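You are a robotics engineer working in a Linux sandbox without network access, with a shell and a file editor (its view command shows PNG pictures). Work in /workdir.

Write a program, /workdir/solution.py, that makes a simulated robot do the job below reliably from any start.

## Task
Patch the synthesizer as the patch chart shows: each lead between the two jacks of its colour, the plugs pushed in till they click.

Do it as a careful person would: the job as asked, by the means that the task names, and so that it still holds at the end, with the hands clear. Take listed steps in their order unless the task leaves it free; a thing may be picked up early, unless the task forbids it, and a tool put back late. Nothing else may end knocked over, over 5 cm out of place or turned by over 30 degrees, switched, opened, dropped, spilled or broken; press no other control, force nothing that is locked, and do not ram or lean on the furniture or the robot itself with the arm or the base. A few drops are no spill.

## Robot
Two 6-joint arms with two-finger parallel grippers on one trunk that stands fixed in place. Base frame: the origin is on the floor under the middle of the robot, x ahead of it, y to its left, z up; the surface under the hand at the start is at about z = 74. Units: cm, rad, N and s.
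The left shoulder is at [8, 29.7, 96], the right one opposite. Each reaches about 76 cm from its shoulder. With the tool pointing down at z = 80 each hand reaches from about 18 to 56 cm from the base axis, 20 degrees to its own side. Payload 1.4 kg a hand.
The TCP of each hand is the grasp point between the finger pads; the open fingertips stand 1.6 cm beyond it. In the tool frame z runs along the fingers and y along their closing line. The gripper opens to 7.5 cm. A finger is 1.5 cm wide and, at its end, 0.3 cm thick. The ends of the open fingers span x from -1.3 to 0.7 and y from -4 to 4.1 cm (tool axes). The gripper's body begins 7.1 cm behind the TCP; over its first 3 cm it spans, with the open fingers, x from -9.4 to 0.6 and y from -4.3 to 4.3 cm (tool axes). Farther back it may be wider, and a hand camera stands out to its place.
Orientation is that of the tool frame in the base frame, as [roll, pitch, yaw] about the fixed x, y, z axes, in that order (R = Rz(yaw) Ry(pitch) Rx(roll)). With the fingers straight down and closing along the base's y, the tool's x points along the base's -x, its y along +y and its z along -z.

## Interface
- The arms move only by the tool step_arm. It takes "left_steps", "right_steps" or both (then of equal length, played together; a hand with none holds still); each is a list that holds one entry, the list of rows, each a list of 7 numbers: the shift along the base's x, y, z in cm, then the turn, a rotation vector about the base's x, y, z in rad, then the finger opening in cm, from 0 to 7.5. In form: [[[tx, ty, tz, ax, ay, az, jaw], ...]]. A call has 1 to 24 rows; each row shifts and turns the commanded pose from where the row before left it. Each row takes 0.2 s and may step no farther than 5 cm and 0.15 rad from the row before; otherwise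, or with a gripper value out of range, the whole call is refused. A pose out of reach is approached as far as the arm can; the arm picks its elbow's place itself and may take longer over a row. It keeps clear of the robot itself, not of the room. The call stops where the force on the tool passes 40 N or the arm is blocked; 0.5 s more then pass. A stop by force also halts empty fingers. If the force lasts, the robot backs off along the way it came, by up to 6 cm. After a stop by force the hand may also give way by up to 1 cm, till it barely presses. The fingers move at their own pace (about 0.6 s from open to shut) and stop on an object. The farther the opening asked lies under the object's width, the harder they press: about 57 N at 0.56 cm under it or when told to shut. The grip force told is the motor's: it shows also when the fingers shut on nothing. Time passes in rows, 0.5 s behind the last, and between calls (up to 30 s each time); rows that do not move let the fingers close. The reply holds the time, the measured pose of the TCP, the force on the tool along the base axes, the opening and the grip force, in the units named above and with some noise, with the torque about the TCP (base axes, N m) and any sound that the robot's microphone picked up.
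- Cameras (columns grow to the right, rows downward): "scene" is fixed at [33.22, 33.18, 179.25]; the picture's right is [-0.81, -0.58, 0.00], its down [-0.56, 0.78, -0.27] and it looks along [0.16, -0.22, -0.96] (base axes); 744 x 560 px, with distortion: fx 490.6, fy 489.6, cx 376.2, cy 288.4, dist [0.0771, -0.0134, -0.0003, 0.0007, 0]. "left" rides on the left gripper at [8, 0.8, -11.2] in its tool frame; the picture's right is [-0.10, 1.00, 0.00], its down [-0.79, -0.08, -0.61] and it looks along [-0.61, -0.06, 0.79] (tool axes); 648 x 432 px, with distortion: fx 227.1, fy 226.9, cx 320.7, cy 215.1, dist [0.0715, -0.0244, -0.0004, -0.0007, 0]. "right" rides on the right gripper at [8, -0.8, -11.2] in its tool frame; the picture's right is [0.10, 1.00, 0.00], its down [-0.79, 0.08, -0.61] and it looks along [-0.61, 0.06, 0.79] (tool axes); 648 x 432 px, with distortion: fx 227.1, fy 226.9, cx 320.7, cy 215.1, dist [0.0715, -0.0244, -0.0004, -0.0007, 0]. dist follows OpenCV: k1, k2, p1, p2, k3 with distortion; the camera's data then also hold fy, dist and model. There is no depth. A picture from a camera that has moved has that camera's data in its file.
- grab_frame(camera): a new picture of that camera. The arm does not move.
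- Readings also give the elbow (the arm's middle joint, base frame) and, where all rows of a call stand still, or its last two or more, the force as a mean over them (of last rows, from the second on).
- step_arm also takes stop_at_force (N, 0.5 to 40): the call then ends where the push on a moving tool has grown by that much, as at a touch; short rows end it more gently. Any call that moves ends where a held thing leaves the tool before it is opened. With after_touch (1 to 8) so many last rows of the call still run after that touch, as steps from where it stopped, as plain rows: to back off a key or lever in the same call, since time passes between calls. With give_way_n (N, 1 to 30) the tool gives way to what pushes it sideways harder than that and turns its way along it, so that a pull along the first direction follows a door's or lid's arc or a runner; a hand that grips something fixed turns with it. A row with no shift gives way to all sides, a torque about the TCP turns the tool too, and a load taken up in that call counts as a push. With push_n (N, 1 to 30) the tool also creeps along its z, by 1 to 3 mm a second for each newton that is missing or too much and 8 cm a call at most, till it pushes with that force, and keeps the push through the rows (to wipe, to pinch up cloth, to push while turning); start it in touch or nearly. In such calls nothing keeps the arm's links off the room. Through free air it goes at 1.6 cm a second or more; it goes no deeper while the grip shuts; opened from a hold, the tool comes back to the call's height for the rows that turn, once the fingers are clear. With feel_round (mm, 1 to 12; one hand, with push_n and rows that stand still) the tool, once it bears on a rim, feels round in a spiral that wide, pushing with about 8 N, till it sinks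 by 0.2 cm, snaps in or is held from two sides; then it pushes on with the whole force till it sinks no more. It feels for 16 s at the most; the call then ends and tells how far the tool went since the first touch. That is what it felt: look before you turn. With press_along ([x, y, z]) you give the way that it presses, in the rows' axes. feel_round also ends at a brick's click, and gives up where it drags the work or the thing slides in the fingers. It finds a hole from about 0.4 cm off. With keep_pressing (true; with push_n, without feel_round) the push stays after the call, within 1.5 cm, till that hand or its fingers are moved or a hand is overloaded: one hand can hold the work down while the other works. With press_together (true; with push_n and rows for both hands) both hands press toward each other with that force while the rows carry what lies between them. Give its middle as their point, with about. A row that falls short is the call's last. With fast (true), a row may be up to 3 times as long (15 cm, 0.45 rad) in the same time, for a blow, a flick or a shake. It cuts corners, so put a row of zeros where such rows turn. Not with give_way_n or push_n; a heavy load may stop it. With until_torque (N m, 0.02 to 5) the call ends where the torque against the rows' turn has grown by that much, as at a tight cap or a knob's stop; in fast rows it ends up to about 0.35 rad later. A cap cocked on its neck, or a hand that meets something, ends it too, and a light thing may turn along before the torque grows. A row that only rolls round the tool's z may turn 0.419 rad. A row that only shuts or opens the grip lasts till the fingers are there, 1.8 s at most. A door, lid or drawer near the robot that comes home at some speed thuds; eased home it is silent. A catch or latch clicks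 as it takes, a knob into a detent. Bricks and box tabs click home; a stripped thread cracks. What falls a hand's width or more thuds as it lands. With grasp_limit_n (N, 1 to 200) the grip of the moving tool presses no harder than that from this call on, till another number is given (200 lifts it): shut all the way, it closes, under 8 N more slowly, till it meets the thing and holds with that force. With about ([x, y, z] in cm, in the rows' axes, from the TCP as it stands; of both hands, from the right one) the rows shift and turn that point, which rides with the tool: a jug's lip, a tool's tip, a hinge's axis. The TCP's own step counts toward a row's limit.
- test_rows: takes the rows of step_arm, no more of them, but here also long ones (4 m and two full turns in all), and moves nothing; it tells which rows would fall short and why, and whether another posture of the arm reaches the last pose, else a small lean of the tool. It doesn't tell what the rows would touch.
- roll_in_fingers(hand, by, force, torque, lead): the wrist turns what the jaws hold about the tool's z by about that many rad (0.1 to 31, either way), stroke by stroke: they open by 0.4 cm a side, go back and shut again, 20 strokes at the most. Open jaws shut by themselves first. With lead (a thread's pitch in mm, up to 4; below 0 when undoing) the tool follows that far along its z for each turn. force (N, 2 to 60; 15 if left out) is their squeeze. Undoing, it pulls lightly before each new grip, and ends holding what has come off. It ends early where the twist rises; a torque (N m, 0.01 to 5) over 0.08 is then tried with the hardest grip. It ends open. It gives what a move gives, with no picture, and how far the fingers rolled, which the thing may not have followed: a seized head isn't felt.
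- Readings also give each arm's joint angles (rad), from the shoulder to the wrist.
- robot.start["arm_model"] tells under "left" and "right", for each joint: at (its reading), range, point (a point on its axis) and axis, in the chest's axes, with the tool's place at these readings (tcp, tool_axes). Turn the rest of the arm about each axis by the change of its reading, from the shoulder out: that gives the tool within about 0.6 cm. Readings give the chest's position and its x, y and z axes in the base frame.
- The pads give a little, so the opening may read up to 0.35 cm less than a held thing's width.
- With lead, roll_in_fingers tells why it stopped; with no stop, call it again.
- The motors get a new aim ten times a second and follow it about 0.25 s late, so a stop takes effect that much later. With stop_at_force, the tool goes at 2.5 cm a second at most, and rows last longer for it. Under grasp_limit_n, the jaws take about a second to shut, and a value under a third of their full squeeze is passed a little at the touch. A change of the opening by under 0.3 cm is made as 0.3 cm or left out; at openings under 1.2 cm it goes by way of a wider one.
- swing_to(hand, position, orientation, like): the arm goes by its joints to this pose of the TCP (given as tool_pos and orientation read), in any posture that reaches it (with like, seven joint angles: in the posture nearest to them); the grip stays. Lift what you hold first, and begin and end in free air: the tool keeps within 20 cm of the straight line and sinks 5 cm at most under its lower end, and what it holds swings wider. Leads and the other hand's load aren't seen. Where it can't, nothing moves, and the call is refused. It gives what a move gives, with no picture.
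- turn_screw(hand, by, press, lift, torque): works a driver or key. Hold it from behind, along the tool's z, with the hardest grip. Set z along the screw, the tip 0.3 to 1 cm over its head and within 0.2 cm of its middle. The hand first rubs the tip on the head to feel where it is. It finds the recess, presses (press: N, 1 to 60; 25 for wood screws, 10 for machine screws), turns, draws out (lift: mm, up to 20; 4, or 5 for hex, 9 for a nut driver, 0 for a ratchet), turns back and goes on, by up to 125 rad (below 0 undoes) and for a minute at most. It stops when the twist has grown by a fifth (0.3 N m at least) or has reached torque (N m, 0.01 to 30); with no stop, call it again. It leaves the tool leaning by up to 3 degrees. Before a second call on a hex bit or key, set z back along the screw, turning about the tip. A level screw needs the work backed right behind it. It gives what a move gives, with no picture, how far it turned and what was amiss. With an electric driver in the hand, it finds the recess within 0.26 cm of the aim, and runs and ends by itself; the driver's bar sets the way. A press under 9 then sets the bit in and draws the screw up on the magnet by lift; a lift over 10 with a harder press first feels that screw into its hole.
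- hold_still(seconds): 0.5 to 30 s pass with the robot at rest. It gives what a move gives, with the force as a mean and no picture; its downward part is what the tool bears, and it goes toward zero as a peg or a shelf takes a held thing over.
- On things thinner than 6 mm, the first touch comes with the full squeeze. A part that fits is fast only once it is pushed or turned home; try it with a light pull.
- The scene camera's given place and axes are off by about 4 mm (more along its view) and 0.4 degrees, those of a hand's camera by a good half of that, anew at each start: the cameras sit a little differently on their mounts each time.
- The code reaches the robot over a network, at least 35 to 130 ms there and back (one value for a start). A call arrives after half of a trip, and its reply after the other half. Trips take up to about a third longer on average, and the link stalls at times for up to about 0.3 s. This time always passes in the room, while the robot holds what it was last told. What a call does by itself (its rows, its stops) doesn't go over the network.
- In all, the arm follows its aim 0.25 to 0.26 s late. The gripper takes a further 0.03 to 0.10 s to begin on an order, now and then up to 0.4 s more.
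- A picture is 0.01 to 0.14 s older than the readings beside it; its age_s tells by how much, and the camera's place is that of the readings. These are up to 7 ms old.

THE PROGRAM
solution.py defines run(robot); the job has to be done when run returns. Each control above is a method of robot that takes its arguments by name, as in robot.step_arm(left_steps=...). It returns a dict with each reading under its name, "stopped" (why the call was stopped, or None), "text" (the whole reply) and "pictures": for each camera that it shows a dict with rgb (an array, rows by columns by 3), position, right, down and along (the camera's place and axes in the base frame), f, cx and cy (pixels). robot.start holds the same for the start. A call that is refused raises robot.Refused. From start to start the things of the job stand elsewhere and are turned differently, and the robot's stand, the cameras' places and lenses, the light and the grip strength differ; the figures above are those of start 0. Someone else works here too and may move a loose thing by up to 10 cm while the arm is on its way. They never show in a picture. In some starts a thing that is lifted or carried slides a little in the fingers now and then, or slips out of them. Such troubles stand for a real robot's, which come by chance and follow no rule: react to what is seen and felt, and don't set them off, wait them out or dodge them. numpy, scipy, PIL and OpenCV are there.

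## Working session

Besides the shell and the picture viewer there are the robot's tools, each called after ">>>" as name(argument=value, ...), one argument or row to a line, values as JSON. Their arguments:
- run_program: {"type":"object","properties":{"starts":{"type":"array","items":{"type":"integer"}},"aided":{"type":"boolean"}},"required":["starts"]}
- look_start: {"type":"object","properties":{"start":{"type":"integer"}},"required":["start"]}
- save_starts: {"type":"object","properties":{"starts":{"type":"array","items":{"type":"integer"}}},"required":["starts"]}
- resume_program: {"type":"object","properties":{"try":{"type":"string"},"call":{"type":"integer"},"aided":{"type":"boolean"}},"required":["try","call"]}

Start 0 reads:
t: 0.0
left_tool_pos: [30.6, 25.3, 101.88]
left_orientation: [3.136, 0.007, 3.14]
left_ft_force: [-0.3, 0.1, 0.7]
left_wrist_torque: [0.02, 0.0, 0.0]
left_grip_width: 7.49
left_grasp_force: 0.1
left_joint angles: [0.164, 0.086, 0.0, 1.58, 1.47, 1.578, 0.164]
left_elbow: [10.2, 29.3, 122.31]
right_tool_pos: [26.59, -6.3, 97.75]
right_orientation: [3.14, 0.002, -3.14]
right_ft_force: [-0.8, -0.6, 0.1]
right_wrist_torque: [0.02, -0.01, 0.0]
right_grip_width: 7.49
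right_grasp_force: 0.0
right_joint angles: [0.759, 0.276, 0.0, 1.518, 1.344, 1.571, 0.757]
right_elbow: [12.7, -23.68, 121.37]
chest position: [-0.0, 0.01, 96.01]
chest axes: [[1.0, 0.0, 0.0], [0.0, 1.0, 0.0], [0.0, 0.0, 1.0]]
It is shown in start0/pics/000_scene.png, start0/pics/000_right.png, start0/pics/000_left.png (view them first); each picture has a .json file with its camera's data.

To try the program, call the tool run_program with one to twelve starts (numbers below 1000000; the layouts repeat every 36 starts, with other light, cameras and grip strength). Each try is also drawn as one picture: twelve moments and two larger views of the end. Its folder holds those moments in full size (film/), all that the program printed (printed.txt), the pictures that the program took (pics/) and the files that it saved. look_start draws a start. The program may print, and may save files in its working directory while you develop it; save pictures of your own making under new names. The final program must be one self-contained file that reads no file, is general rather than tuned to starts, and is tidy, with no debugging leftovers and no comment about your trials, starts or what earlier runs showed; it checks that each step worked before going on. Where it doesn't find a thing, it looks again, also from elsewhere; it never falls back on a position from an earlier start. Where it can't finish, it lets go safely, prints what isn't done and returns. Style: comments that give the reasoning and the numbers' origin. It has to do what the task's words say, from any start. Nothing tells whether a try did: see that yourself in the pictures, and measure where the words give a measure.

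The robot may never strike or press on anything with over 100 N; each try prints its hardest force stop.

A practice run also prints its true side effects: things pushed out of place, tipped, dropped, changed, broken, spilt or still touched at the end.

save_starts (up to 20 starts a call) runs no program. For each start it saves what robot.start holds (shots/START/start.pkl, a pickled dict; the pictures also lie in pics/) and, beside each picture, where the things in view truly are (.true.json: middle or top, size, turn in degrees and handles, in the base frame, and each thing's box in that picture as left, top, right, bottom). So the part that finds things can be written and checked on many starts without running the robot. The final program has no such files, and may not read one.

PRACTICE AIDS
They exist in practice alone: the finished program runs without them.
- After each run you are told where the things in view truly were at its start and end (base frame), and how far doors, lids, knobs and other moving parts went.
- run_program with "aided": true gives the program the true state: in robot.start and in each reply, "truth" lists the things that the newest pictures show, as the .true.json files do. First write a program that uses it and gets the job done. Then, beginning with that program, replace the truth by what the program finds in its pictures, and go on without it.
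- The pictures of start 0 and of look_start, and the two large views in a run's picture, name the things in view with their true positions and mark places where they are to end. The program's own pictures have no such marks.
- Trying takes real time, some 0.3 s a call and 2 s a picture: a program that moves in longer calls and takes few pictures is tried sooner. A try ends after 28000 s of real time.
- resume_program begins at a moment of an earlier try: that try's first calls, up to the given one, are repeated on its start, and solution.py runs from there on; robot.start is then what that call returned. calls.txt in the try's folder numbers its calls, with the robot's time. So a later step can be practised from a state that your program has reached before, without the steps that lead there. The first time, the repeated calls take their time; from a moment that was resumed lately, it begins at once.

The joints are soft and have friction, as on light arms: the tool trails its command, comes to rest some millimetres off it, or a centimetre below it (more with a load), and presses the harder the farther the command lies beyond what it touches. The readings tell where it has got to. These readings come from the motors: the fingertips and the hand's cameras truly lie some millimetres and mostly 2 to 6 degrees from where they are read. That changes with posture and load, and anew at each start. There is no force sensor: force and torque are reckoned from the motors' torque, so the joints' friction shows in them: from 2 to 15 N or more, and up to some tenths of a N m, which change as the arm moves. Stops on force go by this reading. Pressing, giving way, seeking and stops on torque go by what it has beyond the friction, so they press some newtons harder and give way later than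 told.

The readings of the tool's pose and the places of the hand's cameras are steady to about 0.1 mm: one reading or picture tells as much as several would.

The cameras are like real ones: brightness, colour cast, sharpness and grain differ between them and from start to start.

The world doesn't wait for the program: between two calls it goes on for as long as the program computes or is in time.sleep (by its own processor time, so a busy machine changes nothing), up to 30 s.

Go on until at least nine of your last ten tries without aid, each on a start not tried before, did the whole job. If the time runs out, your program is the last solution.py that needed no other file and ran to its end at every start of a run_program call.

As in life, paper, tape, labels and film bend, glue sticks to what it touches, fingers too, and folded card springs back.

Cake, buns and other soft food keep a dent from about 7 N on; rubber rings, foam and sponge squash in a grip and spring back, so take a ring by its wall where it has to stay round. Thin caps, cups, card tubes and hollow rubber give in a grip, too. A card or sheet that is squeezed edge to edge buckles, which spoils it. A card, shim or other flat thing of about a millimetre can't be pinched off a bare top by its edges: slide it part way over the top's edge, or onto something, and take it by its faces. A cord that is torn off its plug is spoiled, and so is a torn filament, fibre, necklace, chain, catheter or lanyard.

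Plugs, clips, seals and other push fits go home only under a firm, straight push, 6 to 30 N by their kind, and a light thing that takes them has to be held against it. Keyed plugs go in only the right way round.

```bash
cd /workdir; ls -laR . | head -50; cat start0/pics/*.json; nproc; free -g; python3 -c "import cv2, numpy, scipy; print(cv2.__version__, numpy.__version__, scipy.__version__)"
```

```text
.:
total 16
drwxr-xr-x  4 agent agent 4096 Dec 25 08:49 .
drwxr-xr-x 22 root  root  4096 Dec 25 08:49 ..
drwxr-xr-x  2 agent agent 4096 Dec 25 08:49 pics
drwxr-xr-x  3 agent agent 4096 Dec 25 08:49 start0

./pics:
total 8
drwxr-xr-x 2 agent agent 4096 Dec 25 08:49 .
drwxr-xr-x 4 agent agent 4096 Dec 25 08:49 ..

./start0:
total 12
drwxr-xr-x 3 agent agent 4096 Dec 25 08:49 .
drwxr-xr-x 4 agent agent 4096 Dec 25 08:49 ..
drwxr-xr-x 2 agent agent 4096 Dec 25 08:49 pics

./start0/pics:
total 1352
drwxr-xr-x 2 agent agent   4096 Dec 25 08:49 .
drwxr-xr-x 3 agent agent   4096 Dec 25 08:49 ..
-rw-r--r-- 1 agent agent    276 Jan  1  1970 000_left.json
-rw-r--r-- 1 agent agent 350216 Jan  1  1970 000_left.png
-rw-r--r-- 1 agent agent    274 Jan  1  1970 000_right.json
-rw-r--r-- 1 agent agent 379132 Jan  1  1970 000_right.png
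-rw-r--r-- 1 agent agent    276 Jan  1  1970 000_scene.json
-rw-r--r-- 1 agent agent 628734 Jan  1  1970 000_scene.png
{"position": [22.53, 26.12, 113.09], "right": [0.0986, 0.9951, 0.005], "down": [0.7821, -0.0806, 0.6179], "along": [0.6153, -0.0571, -0.7863], "f": 227.1, "cx": 320.7, "cy": 215.1, "fy": 226.9, "dist": [0.0715, -0.0244, -0.0004, -0.0007, 0], "model": "radial", "age_s": 0.048}{"position": [18.6, -7.08, 108.84], "right": [-0.0993, 0.995, 0.0008], "down": [0.7857, 0.0779, 0.6136], "along": [0.6105, 0.0615, -0.7896], "f": 227.1, "cx": 320.7, "cy": 215.1, "fy": 226.9, "dist": [0.0715, -0.0244, -0.0004, -0.0007, 0], "model": "radial", "age_s": 0.025}{"position": [33.22, 33.18, 179.25], "right": [-0.8135, -0.5815, 0.0], "down": [-0.5596, 0.7829, -0.2719], "along": [0.1581, -0.2212, -0.9623], "f": 490.6, "cx": 376.2, "cy": 288.4, "fy": 489.6, "dist": [0.0771, -0.0134, -0.0003, 0.0007, 0], "model": "radial", "age_s": 0.023}2
               total        used        free      shared  buff/cache   available
Mem:               3           0           3           0           0           3
Swap:              0           0           0
4.12.0 2.3.5 1.16.1
```

View /workdir/start0/pics/000_scene.png

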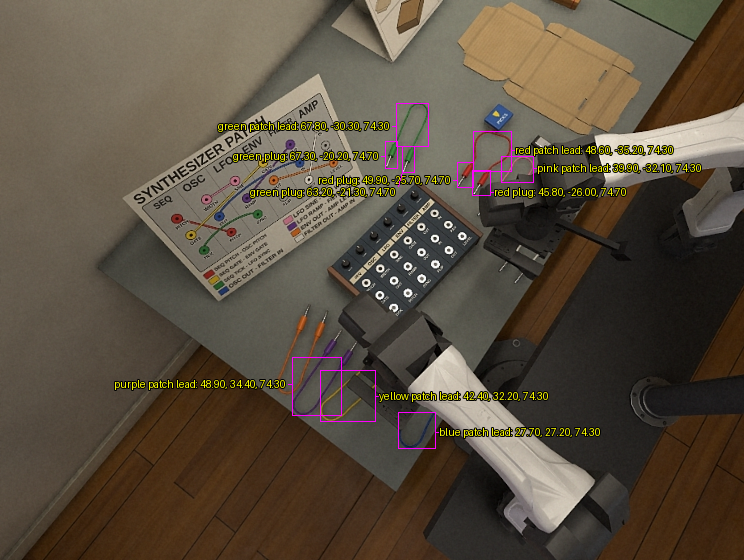

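View /workdir/start0/pics/000_right.png

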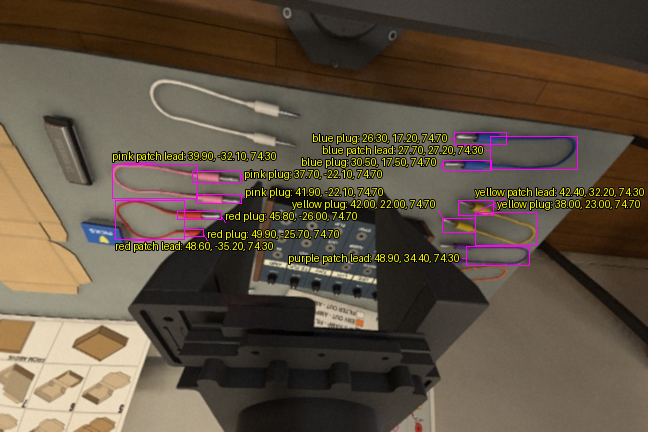

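View /workdir/start0/pics/000_left.png

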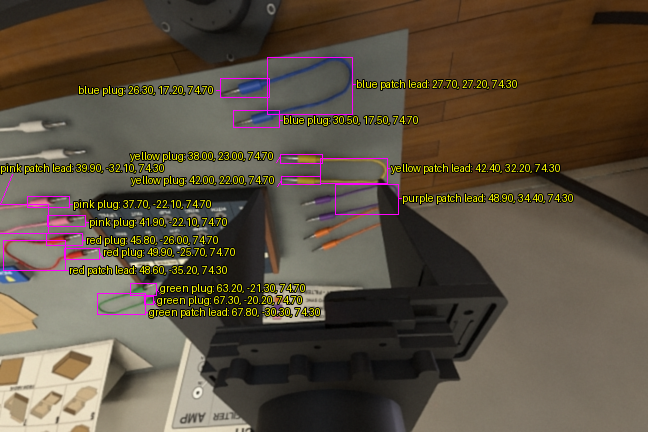

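>>> save_starts(
  starts=[0,1,2,3,4,5,6,7,8,9,10,11,12,13,14,15,16,17,18,19],
)

```text
shots/0: start.pkl, pics/000_scene.true.json, pics/000_right.true.json, pics/000_left.true.json
shots/1: start.pkl, pics/000_scene.true.json, pics/000_right.true.json, pics/000_left.true.json
shots/2: start.pkl, pics/000_scene.true.json, pics/000_right.true.json, pics/000_left.true.json
shots/3: start.pkl, pics/000_scene.true.json, pics/000_right.true.json, pics/000_left.true.json
shots/4: start.pkl, pics/000_scene.true.json, pics/000_right.true.json, pics/000_left.true.json
shots/5: start.pkl, pics/000_scene.true.json, pics/000_right.true.json, pics/000_left.true.json
shots/6: start.pkl, pics/000_scene.true.json, pics/000_right.true.json, pics/000_left.true.json
shots/7: start.pkl, pics/000_scene.true.json, pics/000_right.true.json, pics/000_left.true.json
shots/8: start.pkl, pics/000_scene.true.json, pics/000_right.true.json, pics/000_left.true.json
shots/9: start.pkl, pics/000_scene.true.json, pics/000_right.true.json, pics/000_left.true.json
shots/10: start.pkl, pics/000_scene.true.json, pics/000_right.true.json, pics/000_left.true.json
shots/11: start.pkl, pics/000_scene.true.json, pics/000_right.true.json, pics/000_left.true.json
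shots/12: start.pkl, pics/000_scene.true.json, pics/000_right.true.json, pics/000_left.true.json
shots/13: start.pkl, pics/000_scene.true.json, pics/000_right.true.json, pics/000_left.true.json
shots/14: start.pkl, pics/000_scene.true.json, pics/000_right.true.json, pics/000_left.true.json
shots/15: start.pkl, pics/000_scene.true.json, pics/000_right.true.json, pics/000_left.true.json
shots/16: start.pkl, pics/000_scene.true.json, pics/000_right.true.json, pics/000_left.true.json
shots/17: start.pkl, pics/000_scene.true.json, pics/000_right.true.json, pics/000_left.true.json
shots/18: start.pkl, pics/000_scene.true.json, pics/000_right.true.json, pics/000_left.true.json
shots/19: start.pkl, pics/000_scene.true.json, pics/000_right.true.json, pics/000_left.true.json
```

>>> look_start(
  start=1,
)

```text
t: 0.0
left_tool_pos: [26.41, 7.07, 97.76]
left_orientation: [3.136, 0.0, 3.14]
left_ft_force: [-0.1, 0.0, 0.0]
left_wrist_torque: [0.0, 0.05, -0.03]
left_grip_width: 7.5
left_grasp_force: 0.0
left_joint angles: [0.749, 0.255, 0.0, 1.546, 1.344, 1.574, 0.747]
left_elbow: [12.31, 24.09, 121.49]
right_tool_pos: [34.27, -19.7, 97.76]
right_orientation: [-3.14, 0.002, -3.14]
right_ft_force: [-0.6, 0.1, 0.4]
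right_wrist_torque: [-0.05, 0.01, 0.02]
right_grip_width: 7.5
right_grasp_force: 0.0
right_joint angles: [0.307, 0.269, 0.0, 1.529, 1.342, 1.573, 0.304]
right_elbow: [14.6, -27.3, 121.4]
chest position: [0.03, -0.01, 95.98]
chest axes: [[1.0, 0.0, 0.0], [0.0, 1.0, 0.0], [0.0, 0.0, 1.0]]
pictures: runs/002_start1/pics/000_scene.png, runs/002_start1/pics/000_right.png, runs/002_start1/pics/000_left.png
```

>>> save_starts(
  starts=[20,21,22,23,24,25,26,27,28,29,30,31,32,33,34,35],
)

```text
shots/20: start.pkl, pics/000_scene.true.json, pics/000_right.true.json, pics/000_left.true.json
shots/21: start.pkl, pics/000_scene.true.json, pics/000_right.true.json, pics/000_left.true.json
shots/22: start.pkl, pics/000_scene.true.json, pics/000_right.true.json, pics/000_left.true.json
shots/23: start.pkl, pics/000_scene.true.json, pics/000_right.true.json, pics/000_left.true.json
shots/24: start.pkl, pics/000_scene.true.json, pics/000_right.true.json, pics/000_left.true.json
shots/25: start.pkl, pics/000_scene.true.json, pics/000_right.true.json, pics/000_left.true.json
shots/26: start.pkl, pics/000_scene.true.json, pics/000_right.true.json, pics/000_left.true.json
shots/27: start.pkl, pics/000_scene.true.json, pics/000_right.true.json, pics/000_left.true.json
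shots/28: start.pkl, pics/000_scene.true.json, pics/000_right.true.json, pics/000_left.true.json
shots/29: start.pkl, pics/000_scene.true.json, pics/000_right.true.json, pics/000_left.true.json
shots/30: start.pkl, pics/000_scene.true.json, pics/000_right.true.json, pics/000_left.true.json
shots/31: start.pkl, pics/000_scene.true.json, pics/000_right.true.json, pics/000_left.true.json
shots/32: start.pkl, pics/000_scene.true.json, pics/000_right.true.json, pics/000_left.true.json
shots/33: start.pkl, pics/000_scene.true.json, pics/000_right.true.json, pics/000_left.true.json
shots/34: start.pkl, pics/000_scene.true.json, pics/000_right.true.json, pics/000_left.true.json
shots/35: start.pkl, pics/000_scene.true.json, pics/000_right.true.json, pics/000_left.true.json
```

```bash
cd /workdir; ls shots/0 shots/0/pics; cat shots/0/pics/000_scene.true.json; echo; python3 -c "
import pickle
s=pickle.load(open('shots/0/start.pkl','rb'))
for k,v in s.items():
    if k=='pictures':
        for c,p in v.items():
            print(c,{a:(b if a!='rgb' else b.shape) for a,b in p.items()})
    else: print(k,repr(v))
"
```

```text
shots/0:
pics
start.pkl

shots/0/pics:
000_left.json
000_left.png
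000_left.true.json
000_right.json
000_right.png
000_right.true.json
000_scene.json
000_scene.png
000_scene.true.json
{"time_s": 0.0, "things": [{"name": "red patch lead", "centre": [48.6, -35.2, 74.3], "corners": [[46.0, -29.4, 74.7], [46.4, -39.6, 74.2], [52.4, -38.1, 74.2], [50.2, -29.1, 74.7]], "top_z": 74.7, "box": [473, 131, 511, 171]}, {"name": "red plug", "centre": [45.8, -26.0, 74.7], "size": [1.4, 1.4, 7.2], "yaw": -27.0, "tilt": 90, "foot_top_z": [74.0, 75.4], "box": [472, 170, 490, 195]}, {"name": "red plug", "centre": [49.9, -25.7, 74.7], "size": [1.4, 1.4, 7.2], "yaw": -56.0, "tilt": 90, "foot_top_z": [74.0, 75.4], "box": [457, 162, 473, 187]}, {"name": "yellow patch lead", "centre": [42.4, 32.2, 74.3], "corners": [[38.8, 26.3, 74.7], [42.9, 25.3, 74.7], [45.2, 37.1, 74.2], [42.3, 37.6, 74.2]], "top_z": 74.7, "box": [320, 370, 375, 421]}, {"name": "yellow plug", "centre": [38.0, 23.0, 74.7], "size": [1.4, 1.4, 7.2], "yaw": -39.0, "tilt": 90, "foot_top_z": [74.0, 75.4]}, {"name": "yellow plug", "centre": [42.0, 22.0, 74.7], "size": [1.4, 1.4, 7.2], "yaw": -95.0, "tilt": 90, "foot_top_z": [74.0, 75.4]}, {"name": "green patch lead", "centre": [67.8, -30.3, 74.3], "corners": [[64.1, -24.6, 74.7], [67.8, -35.9, 74.2], [70.5, -35.0, 74.2], [68.2, -23.5, 74.7]], "top_z": 74.7, "box": [396, 103, 428, 146]}, {"name": "green plug", "centre": [63.2, -21.3, 74.7], "size": [1.4, 1.4, 7.2], "yaw": -14.0, "tilt": 90, "foot_top_z": [74.0, 75.4], "box": [402, 146, 414, 172]}, {"name": "green plug", "centre": [67.3, -20.2, 74.7], "size": [1.4, 1.4, 7.2], "yaw": -57.0, "tilt": 90, "foot_top_z": [74.0, 75.4], "box": [385, 141, 397, 168]}, {"name": "blue patch lead", "centre": [27.7, 27.2, 74.3], "corners": [[25.6, 32.1, 74.2], [26.1, 20.6, 74.7], [30.3, 20.9, 74.7], [28.6, 32.3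, 74.2]], "top_z": 74.7, "box": [398, 412, 435, 448]}, {"name": "blue plug", "centre": [26.3, 17.2, 74.7], "size": [1.4, 1.4, 7.2], "yaw": -74.0, "tilt": 90, "foot_top_z": [74.0, 75.4]}, {"name": "blue plug", "centre": [30.5, 17.5, 74.7], "size": [1.4, 1.4, 7.2], "yaw": -17.0, "tilt": 90, "foot_top_z": [74.0, 75.4]}, {"name": "pink patch lead", "centre": [39.9, -32.1, 74.3], "corners": [[37.7, -25.5, 74.7], [38.5, -37.2, 74.2], [41.7, -37.1, 74.2], [41.9, -25.5, 74.7]], "top_z": 74.7, "box": [501, 156, 533, 182]}, {"name": "pink plug", "centre": [37.7, -22.1, 74.7], "size": [1.4, 1.4, 7.2], "yaw": -26.0, "tilt": 90, "foot_top_z": [74.0, 75.4]}, {"name": "pink plug", "centre": [41.9, -22.1, 74.7], "size": [1.4, 1.4, 7.2], "yaw": -30.0, "tilt": 90, "foot_top_z": [74.0, 75.4]}, {"name": "purple patch lead", "centre": [48.9, 34.4, 74.3], "corners": [[47.3, 39.6, 74.2], [47.1, 27.7, 74.7], [51.3, 27.9, 74.7], [50.2, 39.9, 74.2]], "top_z": 74.7, "box": [292, 357, 341, 415]}]}
stopped None
text 't: 0.0\nleft_tool_pos: [30.6, 25.3, 101.88]\nleft_orientation: [3.136, 0.007, 3.14]\nleft_ft_force: [-0.3, 0.1, 0.7]\nleft_wrist_torque: [0.02, 0.0, 0.0]\nleft_grip_width: 7.49\nleft_grasp_force: 0.1\nleft_joint angles: [0.164, 0.086, 0.0, 1.58, 1.47, 1.578, 0.164]\nleft_elbow: [10.2, 29.3, 122.31]\nright_tool_pos: [26.59, -6.3, 97.75]\nright_orientation: [3.14, 0.002, -3.14]\nright_ft_force: [-0.8, -0.6, 0.1]\nright_wrist_torque: [0.02, -0.01, 0.0]\nright_grip_width: 7.49\nright_grasp_force: 0.0\nright_joint angles: [0.759, 0.276, 0.0, 1.518, 1.344, 1.571, 0.757]\nright_elbow: [12.7, -23.68, 121.37]\nchest position: [-0.0, 0.01, 96.01]\nchest axes: [[1.0, 0.0, 0.0], [0.0, 1.0, 0.0], [0.0, 0.0, 1.0]]'
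t 0.0
left_tool_pos [30.6, 25.3, 101.88]
left_orientation [3.136, 0.007, 3.14]
left_ft_force [-0.3, 0.1, 0.7]
left_wrist_torque [0.02, 0.0, 0.0]
left_grip_width 7.49
left_grasp_force 0.1
left_joint angles [0.164, 0.086, 0.0, 1.58, 1.47, 1.578, 0.164]
left_elbow [10.2, 29.3, 122.31]
right_tool_pos [26.59, -6.3, 97.75]
right_orientation [3.14, 0.002, -3.14]
right_ft_force [-0.8, -0.6, 0.1]
right_wrist_torque [0.02, -0.01, 0.0]
right_grip_width 7.49
right_grasp_force 0.0
right_joint angles [0.759, 0.276, 0.0, 1.518, 1.344, 1.571, 0.757]
right_elbow [12.7, -23.68, 121.37]
chest position [-0.0, 0.01, 96.01]
chest axes [[1.0, 0.0, 0.0], [0.0, 1.0, 0.0], [0.0, 0.0, 1.0]]
scene {'position': array([ 33.22,  33.18, 179.25]), 'right': array([-0.8135, -0.5815,  0.    ]), 'down': array([-0.5596,  0.7829, -0.2719]), 'along': array([ 0.1581, -0.2212, -0.9623]), 'f': 490.6, 'cx': 376.2, 'cy': 288.4, 'fy': 489.6, 'dist': array([ 0.0771, -0.0134, -0.0003,  0.0007,  0.    ]), 'model': 'radial', 'age_s': 0.023, 'rgb': (560, 744, 3)}
right {'position': array([ 18.6 ,  -7.08, 108.84]), 'right': array([-9.93e-02,  9.95e-01,  8.00e-04]), 'down': array([0.7857, 0.0779, 0.6136]), 'along': array([ 0.6105,  0.0615, -0.7896]), 'f': 227.1, 'cx': 320.7, 'cy': 215.1, 'fy': 226.9, 'dist': array([ 0.0715, -0.0244, -0.0004, -0.0007,  0.    ]), 'model': 'radial', 'age_s': 0.025, 'rgb': (432, 648, 3)}
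left {'position': array([ 22.53,  26.12, 113.09]), 'right': array([0.0986, 0.9951, 0.005 ]), 'down': array([ 0.7821, -0.0806,  0.6179]), 'along': array([ 0.6153, -0.0571, -0.7863]), 'f': 227.1, 'cx': 320.7, 'cy': 215.1, 'fy': 226.9, 'dist': array([ 0.0715, -0.0244, -0.0004, -0.0007,  0.    ]), 'model': 'radial', 'age_s': 0.048, 'rgb': (432, 648, 3)}
arm_model {'left': {'at': [0.16493, 0.08552, 0.0, 1.58022, 1.46904, 1.57708, 0.16371], 'range': [[-2.58309, 3.01942], [-1.53589, 2.05949], [0.0, 0.0], [0.03491, 3.05433], [-1.53589, 1.53589], [0.03491, 3.10669], [-2.05949, 2.05949]], 'point': [[6.0, 30.0, -4.09], [7.97, 29.67, 0.0], [7.97, 29.67, 0.0], [10.2, 29.3, 26.3], [34.81, 25.2, 29.96], [38.76, 24.55, 22.58], [34.89, 25.21, 19.03]], 'axis': [[0.0, 0.0, -1.0], [0.1641, 0.9864, 0.0], [0.0, 0.0, 0.0], [0.1641, 0.9864, 0.0], [0.1641, 0.9864, 0.0], [0.9864, -0.1641, 0.0069], [-0.0078, -0.0051, 1.0]], 'slides': [False, False, False, False, False, False, False], 'tcp': [30.6, 25.29, 5.89], 'tool_axes': [[-1.0, 0.0011, -0.0078], [0.0011, 1.0, 0.0051], [0.0078, 0.0051, -1.0]]}, 'right': {'at': [0.75904, 0.27611, 0.0, 1.51879, 1.34408, 1.57062, 0.75712], 'range': [[-2.58309, 3.01942], [-1.53589, 2.05949], [0.0, 0.0], [0.03491, 3.05433], [-1.53589, 1.53589], [0.03491, 3.10669], [-2.05949, 2.05949]], 'point': [[6.0, -30.0, -4.09], [7.45, -28.62, 0.0], [7.45, -28.62, 0.0], [12.67, -23.67, 25.4], [30.97, -6.31, 25.8], [33.85, -3.58, 18.41], [30.99, -6.29, 14.87]], 'axis': [[0.0, 0.0, 1.0], [-0.6882, 0.7255, 0.0], [0.0, 0.0, 0.0], [-0.6882, 0.7255, 0.0], [-0.6882, 0.7255, 0.0], [-0.7255, -0.6882, -0.0024], [0.0017, 0.0017, -1.0]], 'slides': [False, False, False, False, False, False, False], 'tcp': [26.61, -6.28, 1.76], 'tool_axes': [[-1.0, -0.002, -0.0017], [-0.002, 1.0, 0.0017], [0.0017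, 0.0017, -1.0]]}}
```

View /workdir/runs/002_start1/pics/000_scene.png

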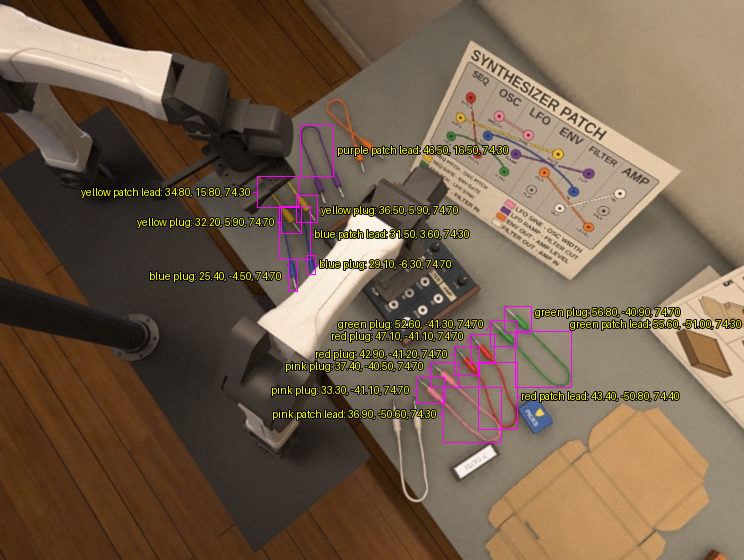

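```bash
cd /workdir; mkdir -p v; cat > sheet.py <<'E'
import pickle,cv2,numpy as np,sys
def load(i): return pickle.load(open(f'shots/{i}/start.pkl','rb'))
if __name__=='__main__':
  for b in range(6):
    ims=[]
    for i in range(b*6,b*6+6):
        s=load(i); im=s['pictures']['scene']['rgb'][:,:,::-1].copy()
        cv2.putText(im,str(i),(10,30),0,1,(0,255,255),2); ims.append(im)
    cv2.imwrite(f'v/sheet{b}.jpg',np.vstack([np.hstack(ims[:3]),np.hstack(ims[3:])]),[1,92])
  for i in range(36):
    s=load(i); p=s['pictures']['scene']; print(i,p['position'],p['along'],p['f'],s['left_tool_pos'],s['right_tool_pos'],s['chest position'], s['pictures']['left']['f'])
E
python3 sheet.py
```

```text
0 [ 33.22  33.18 179.25] [ 0.1581 -0.2212 -0.9623] 490.6 [30.6, 25.3, 101.88] [26.59, -6.3, 97.75] [-0.0, 0.01, 96.01] 227.1
1 [ 22.4  -36.81 180.14] [ 0.1351  0.1726 -0.9757] 506.4 [26.41, 7.07, 97.76] [34.27, -19.7, 97.76] [0.03, -0.01, 95.98] 227.1
2 [ 19.18 -23.75 178.55] [ 0.1355  0.2056 -0.9692] 617.2 [32.89, 22.04, 97.76] [26.82, -5.38, 97.75] [0.01, -0.0, 95.99] 227.1
3 [ 18.05 -26.35 176.93] [ 0.1539  0.2561 -0.9543] 651.3 [35.27, 23.74, 97.77] [27.08, -4.25, 97.76] [-0.01, 0.0, 95.99] 227.1
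4 [ 27.91  -6.22 180.46] [ 0.0736  0.018  -0.9971] 465.6 [30.79, 12.81, 97.76] [26.47, -6.93, 97.74] [0.0, 0.01, 96.01] 227.1
5 [ 26.65 -26.11 178.79] [ 0.1692  0.3052 -0.9371] 548.2 [32.17, 22.78, 100.17] [29.26, -40.74, 97.07] [-0.0, 0.0, 96.0] 227.1
6 [ 30.79 -22.11 179.28] [ 0.0823  0.207  -0.9749] 488.1 [29.69, 25.77, 97.75] [27.05, -4.28, 97.74] [0.01, -0.01, 95.99] 227.1
7 [ 15.53 -56.9  153.72] [ 0.3325  0.5091 -0.7939] 694.4 [32.55, 22.23, 97.77] [27.18, -3.32, 97.72] [-0.01, 0.0, 96.0] 227.1
8 [ 21.68  -5.87 182.02] [ 0.1442 -0.0526 -0.9881] 453.8 [32.04, 23.16, 97.74] [26.59, -6.6, 97.76] [0.01, 0.02, 96.0] 227.1
9 [ 13.5  -82.44 187.36] [ 0.1476  0.6333 -0.7597] 754.1 [28.16, 27.68, 97.73] [27.2, -2.61, 97.79] [-0.02, -0.0, 96.01] 227.1
10 [ 49.79  73.86 127.21] [-0.1441 -0.8699 -0.4717] 642.0 [29.82, 15.04, 100.65] [31.25, -11.53, 97.78] [0.01, -0.02, 96.0] 227.1
11 [ 28.46 -21.62 176.58] [ 0.0711  0.2565 -0.9639] 469.5 [28.3, 27.58, 102.77] [27.35, -0.19, 97.77] [0.01, -0.01, 96.0] 227.1
12 [ 15.51 -36.57 176.83] [ 0.2476  0.3043 -0.9198] 588.0 [29.49, 15.85, 97.75] [29.74, -15.21, 97.77] [0.0, 0.0, 95.99] 227.1
13 [ 18.48 -37.31 177.86] [ 0.1443  0.1494 -0.9782] 526.8 [31.79, 10.4, 97.75] [30.81, -12.94, 97.76] [-0.01, -0.01, 96.0] 227.1
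14 [ 16.48 -27.17 179.73] [ 0.2902  0.2063 -0.9345] 589.7 [32.06, 9.74, 97.74] [24.97, -47.98, 97.72] [0.01, 0.01, 96.01] 227.1
15 [  6.67 -63.62 154.81] [ 0.2175  0.6238 -0.7508] 653.3 [32.15, 22.98, 97.76] [27.23, -2.34, 97.78] [0.0, -0.01, 96.0] 227.1
16 [ 23.98   1.78 187.6 ] [ 0.1598  0.0656 -0.985 ] 573.5 [22.53, 49.72, 102.73] [26.93, -5.18, 97.75] [0.0, -0.0, 96.02] 227.1
17 [  3.12 -77.29 145.15] [ 0.3128  0.6807 -0.6624] 638.8 [29.97, 14.91, 102.56] [30.99, -12.4, 100.63] [0.0, 0.01, 96.0] 227.1
18 [ 28.74 -20.94 178.12] [ 0.077   0.1629 -0.9836] 477.6 [32.77, 22.02, 97.78] [26.31, -7.45, 100.83] [-0.01, 0.0, 96.0] 227.1
19 [ 13.38 -28.61 178.37] [ 0.2324  0.3331 -0.9138] 649.1 [34.4, 19.68, 97.74] [29.15, -41.58, 97.54] [0.0, -0.02, 95.99] 227.1
20 [ 25.92 -26.41 180.58] [ 0.1338  0.1331 -0.982 ] 531.9 [31.41, 11.41, 97.79] [31.83, -10.43, 97.77] [0.01, -0.01, 95.99] 227.1
21 [ 42.76  64.36 145.52] [-0.0742 -0.7167 -0.6934] 720.4 [25.78, 8.88, 101.67] [30.74, -12.96, 97.74] [-0.0, 0.0, 95.98] 227.1
22 [  7.51 -33.4  210.5 ] [ 0.2312  0.2158 -0.9487] 754.1 [30.82, 12.97, 97.75] [26.82, -5.62, 97.75] [-0.02, -0.01, 96.01] 227.1
23 [ 26.64 -13.2  181.51] [ 0.1394  0.1332 -0.9812] 545.1 [31.98, 23.27, 97.73] [29.41, -40.62, 97.62] [-0.0, -0.01, 96.01] 227.1
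24 [ 25.43 -24.6  178.23] [ 0.1234  0.1756 -0.9767] 480.1 [34.13, 25.06, 97.76] [26.6, -6.38, 97.72] [0.01, 0.0, 96.0] 227.1
25 [-13.39 -68.77 140.03] [ 0.5109  0.6145 -0.6011] 694.8 [25.69, 9.49, 102.18] [29.69, -15.13, 102.45] [-0.01, -0.0, 96.0] 227.1
26 [ 25.45 -22.61 179.38] [ 0.1608  0.1927 -0.968 ] 599.3 [30.83, 12.97, 97.75] [31.62, -10.6, 97.76] [0.01, 0.01, 96.0] 227.1
27 [ 21.56  51.66 167.21] [ 0.1557 -0.5127 -0.8443] 553.6 [32.47, 29.73, 97.75] [27.27, -1.99, 97.75] [0.01, -0.0, 95.99] 227.1
28 [ 28.94  -6.47 181.39] [ 0.0554  0.1377 -0.9889] 508.7 [31.12, 24.37, 97.73] [27.08, -3.52, 97.79] [0.0, -0.02, 96.0] 227.1
29 [ 17.17  -7.98 179.54] [ 0.2323 -0.0105 -0.9726] 590.4 [30.84, 12.87, 97.76] [27.35, -44.86, 97.68] [-0.0, 0.01, 96.01] 227.1
30 [ 7.0000e-02 -7.9380e+01  1.4667e+02] [ 0.332   0.6999 -0.6324] 666.3 [31.08, 12.15, 97.79] [30.06, -14.51, 97.77] [-0.0, -0.0, 95.99] 227.1
31 [ 24.3  -12.41 178.54] [ 0.072   0.1147 -0.9908] 449.1 [28.11, 18.14, 102.67] [26.89, -4.62, 97.77] [0.01, 0.01, 95.99] 227.1
32 [  9.08 -72.23 154.53] [ 0.2155  0.6017 -0.7692] 644.8 [29.95, 14.72, 97.73] [30.09, -14.55, 97.73] [0.01, 0.01, 96.01] 227.1
33 [ 22.8  -46.49 180.79] [ 0.1042  0.3301 -0.9382] 564.9 [31.06, 12.24, 97.77] [33.62, -20.71, 97.74] [0.02, 0.01, 95.99] 227.1
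34 [ 27.12 -33.16 184.93] [ 0.1165  0.2092 -0.9709] 572.8 [27.83, 43.75, 99.7] [29.14, -16.36, 101.45] [-0.0, 0.02, 96.01] 227.1
35 [ 23.42 -49.68 163.46] [ 0.1618  0.5518 -0.8181] 558.2 [27.92, 27.66, 102.86] [27.08, -3.92, 97.76] [-0.02, -0.01, 95.99] 227.1
```

View /workdir/v/sheet0.jpg

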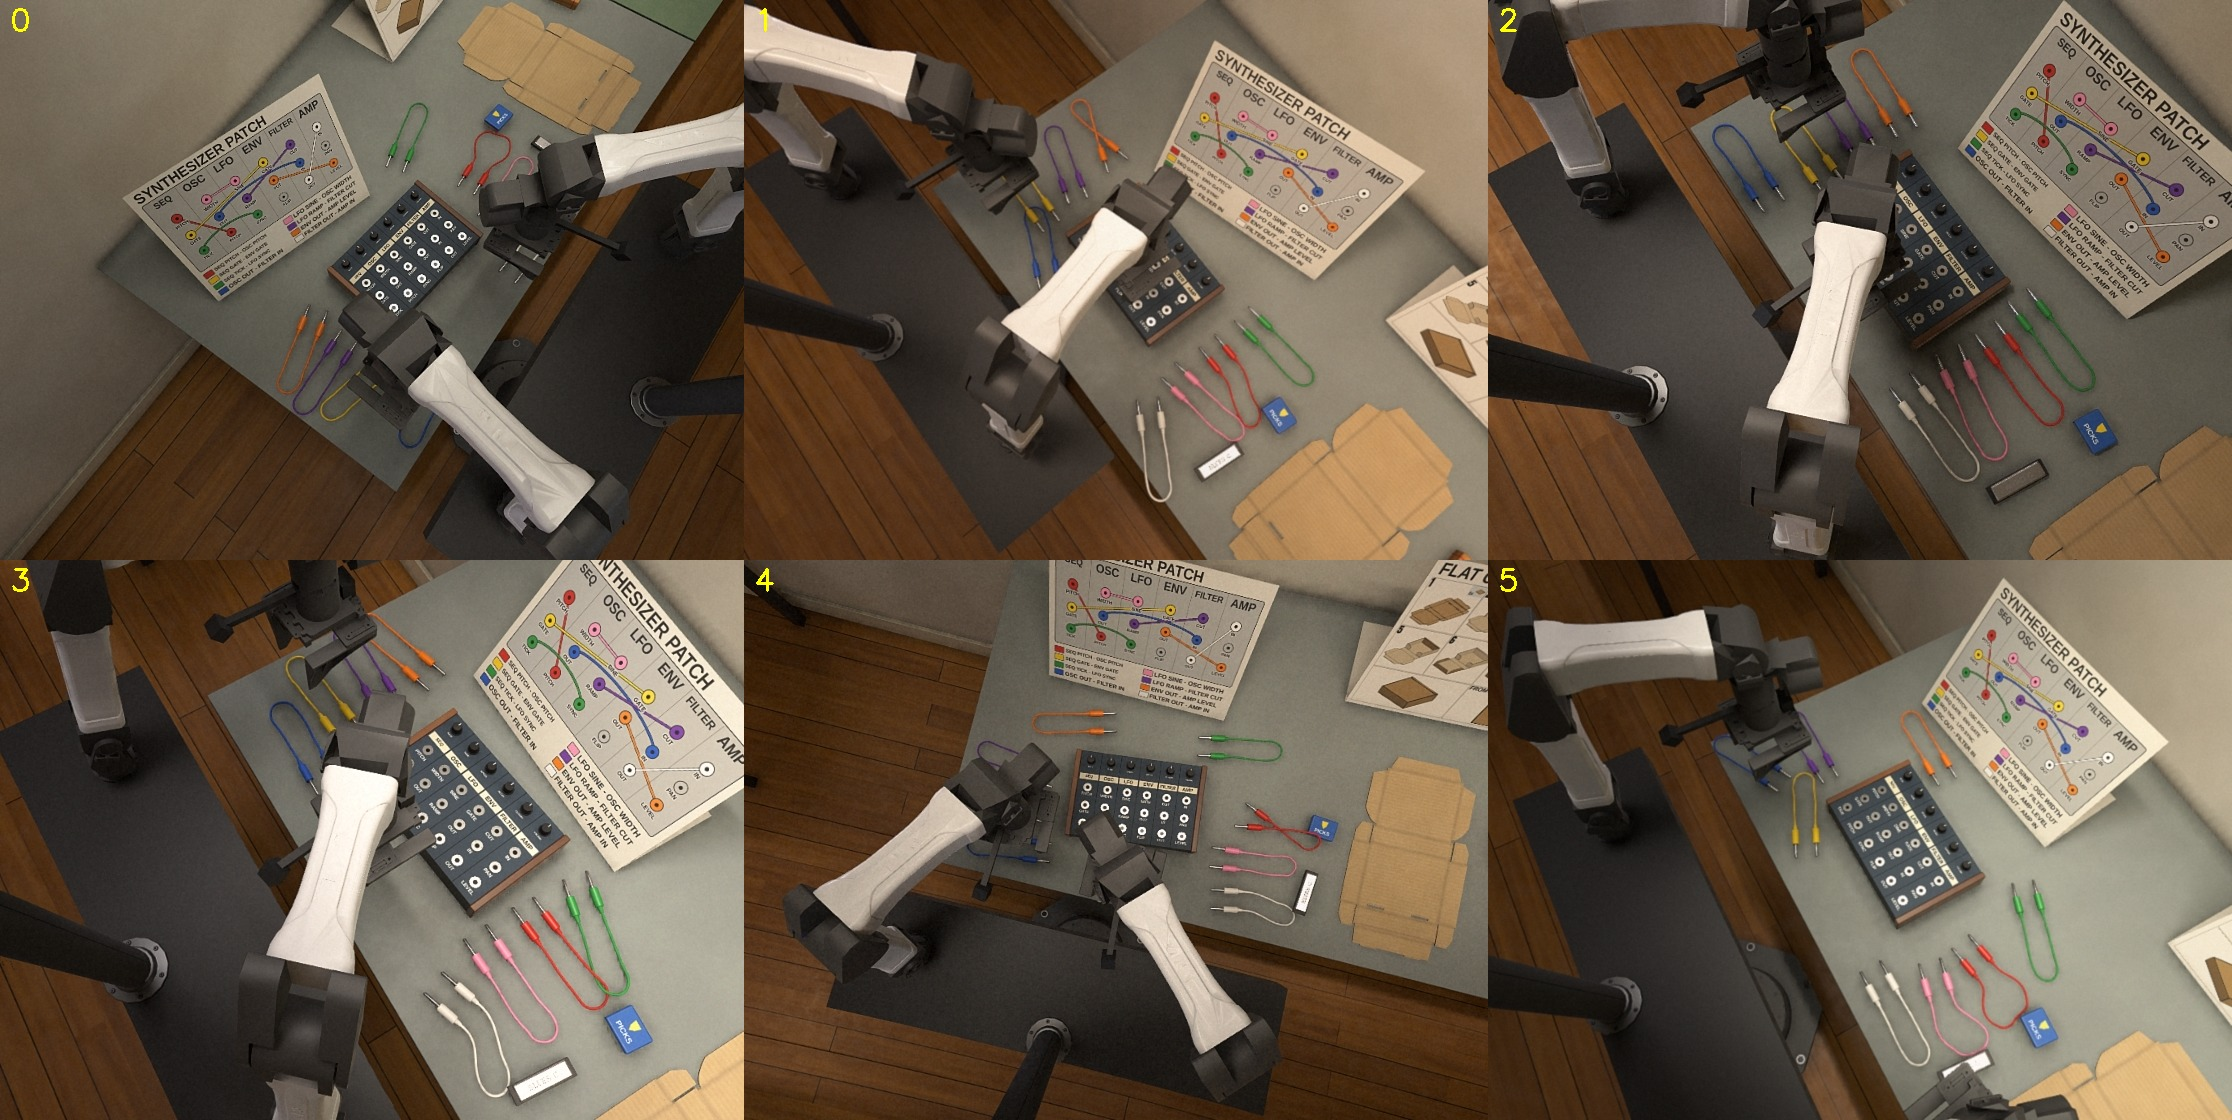

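```bash
cd /workdir; cat > geo.py <<'E'
import numpy as np, cv2, pickle, json
def load(i): return pickle.load(open(f'shots/{i}/start.pkl','rb'))
def proj(p,P):
    P=np.asarray(P,float); d=P-p['position']
    z=d@p['along']; x=d@p['right']/z; y=d@p['down']/z
    k1,k2,p1,p2,k3=p['dist']; r=x*x+y*y; s=1+k1*r+k2*r*r+k3*r**3
    return np.stack([p['f']*(x*s+2*p1*x*y+p2*(r+2*x*x))+p['cx'],p['fy']*(y*s+p1*(r+2*y*y)+2*p2*x*y)+p['cy']],-1)
def ortho(p,x0,x1,y0,y1,z,s):
    xs=np.arange(x1,x0,-1/s); ys=np.arange(y1,y0,-1/s)
    X,Y=np.meshgrid(xs,ys,indexing='ij')
    uv=proj(p,np.stack([X,Y,np.full_like(X,z)],-1)).astype(np.float32)
    return cv2.remap(p['rgb'],uv[...,0],uv[...,1],cv2.INTER_CUBIC)
E
python3 - <<'E'
from geo import *
for b in range(3):
    ims=[]
    for i in range(b*12,b*12+12):
        s=load(i); im=ortho(s['pictures']['scene'],12,92,-62,50,74.5,5.5)[:,:,::-1].copy()
        cv2.putText(im,str(i),(10,30),0,1,(0,255,255),2); ims.append(im)
    cv2.imwrite(f'v/osheet{b}.jpg',np.vstack([np.hstack(ims[k*3:k*3+3]) for k in range(4)]),[1,92])
E
```

```text
(no output)
```

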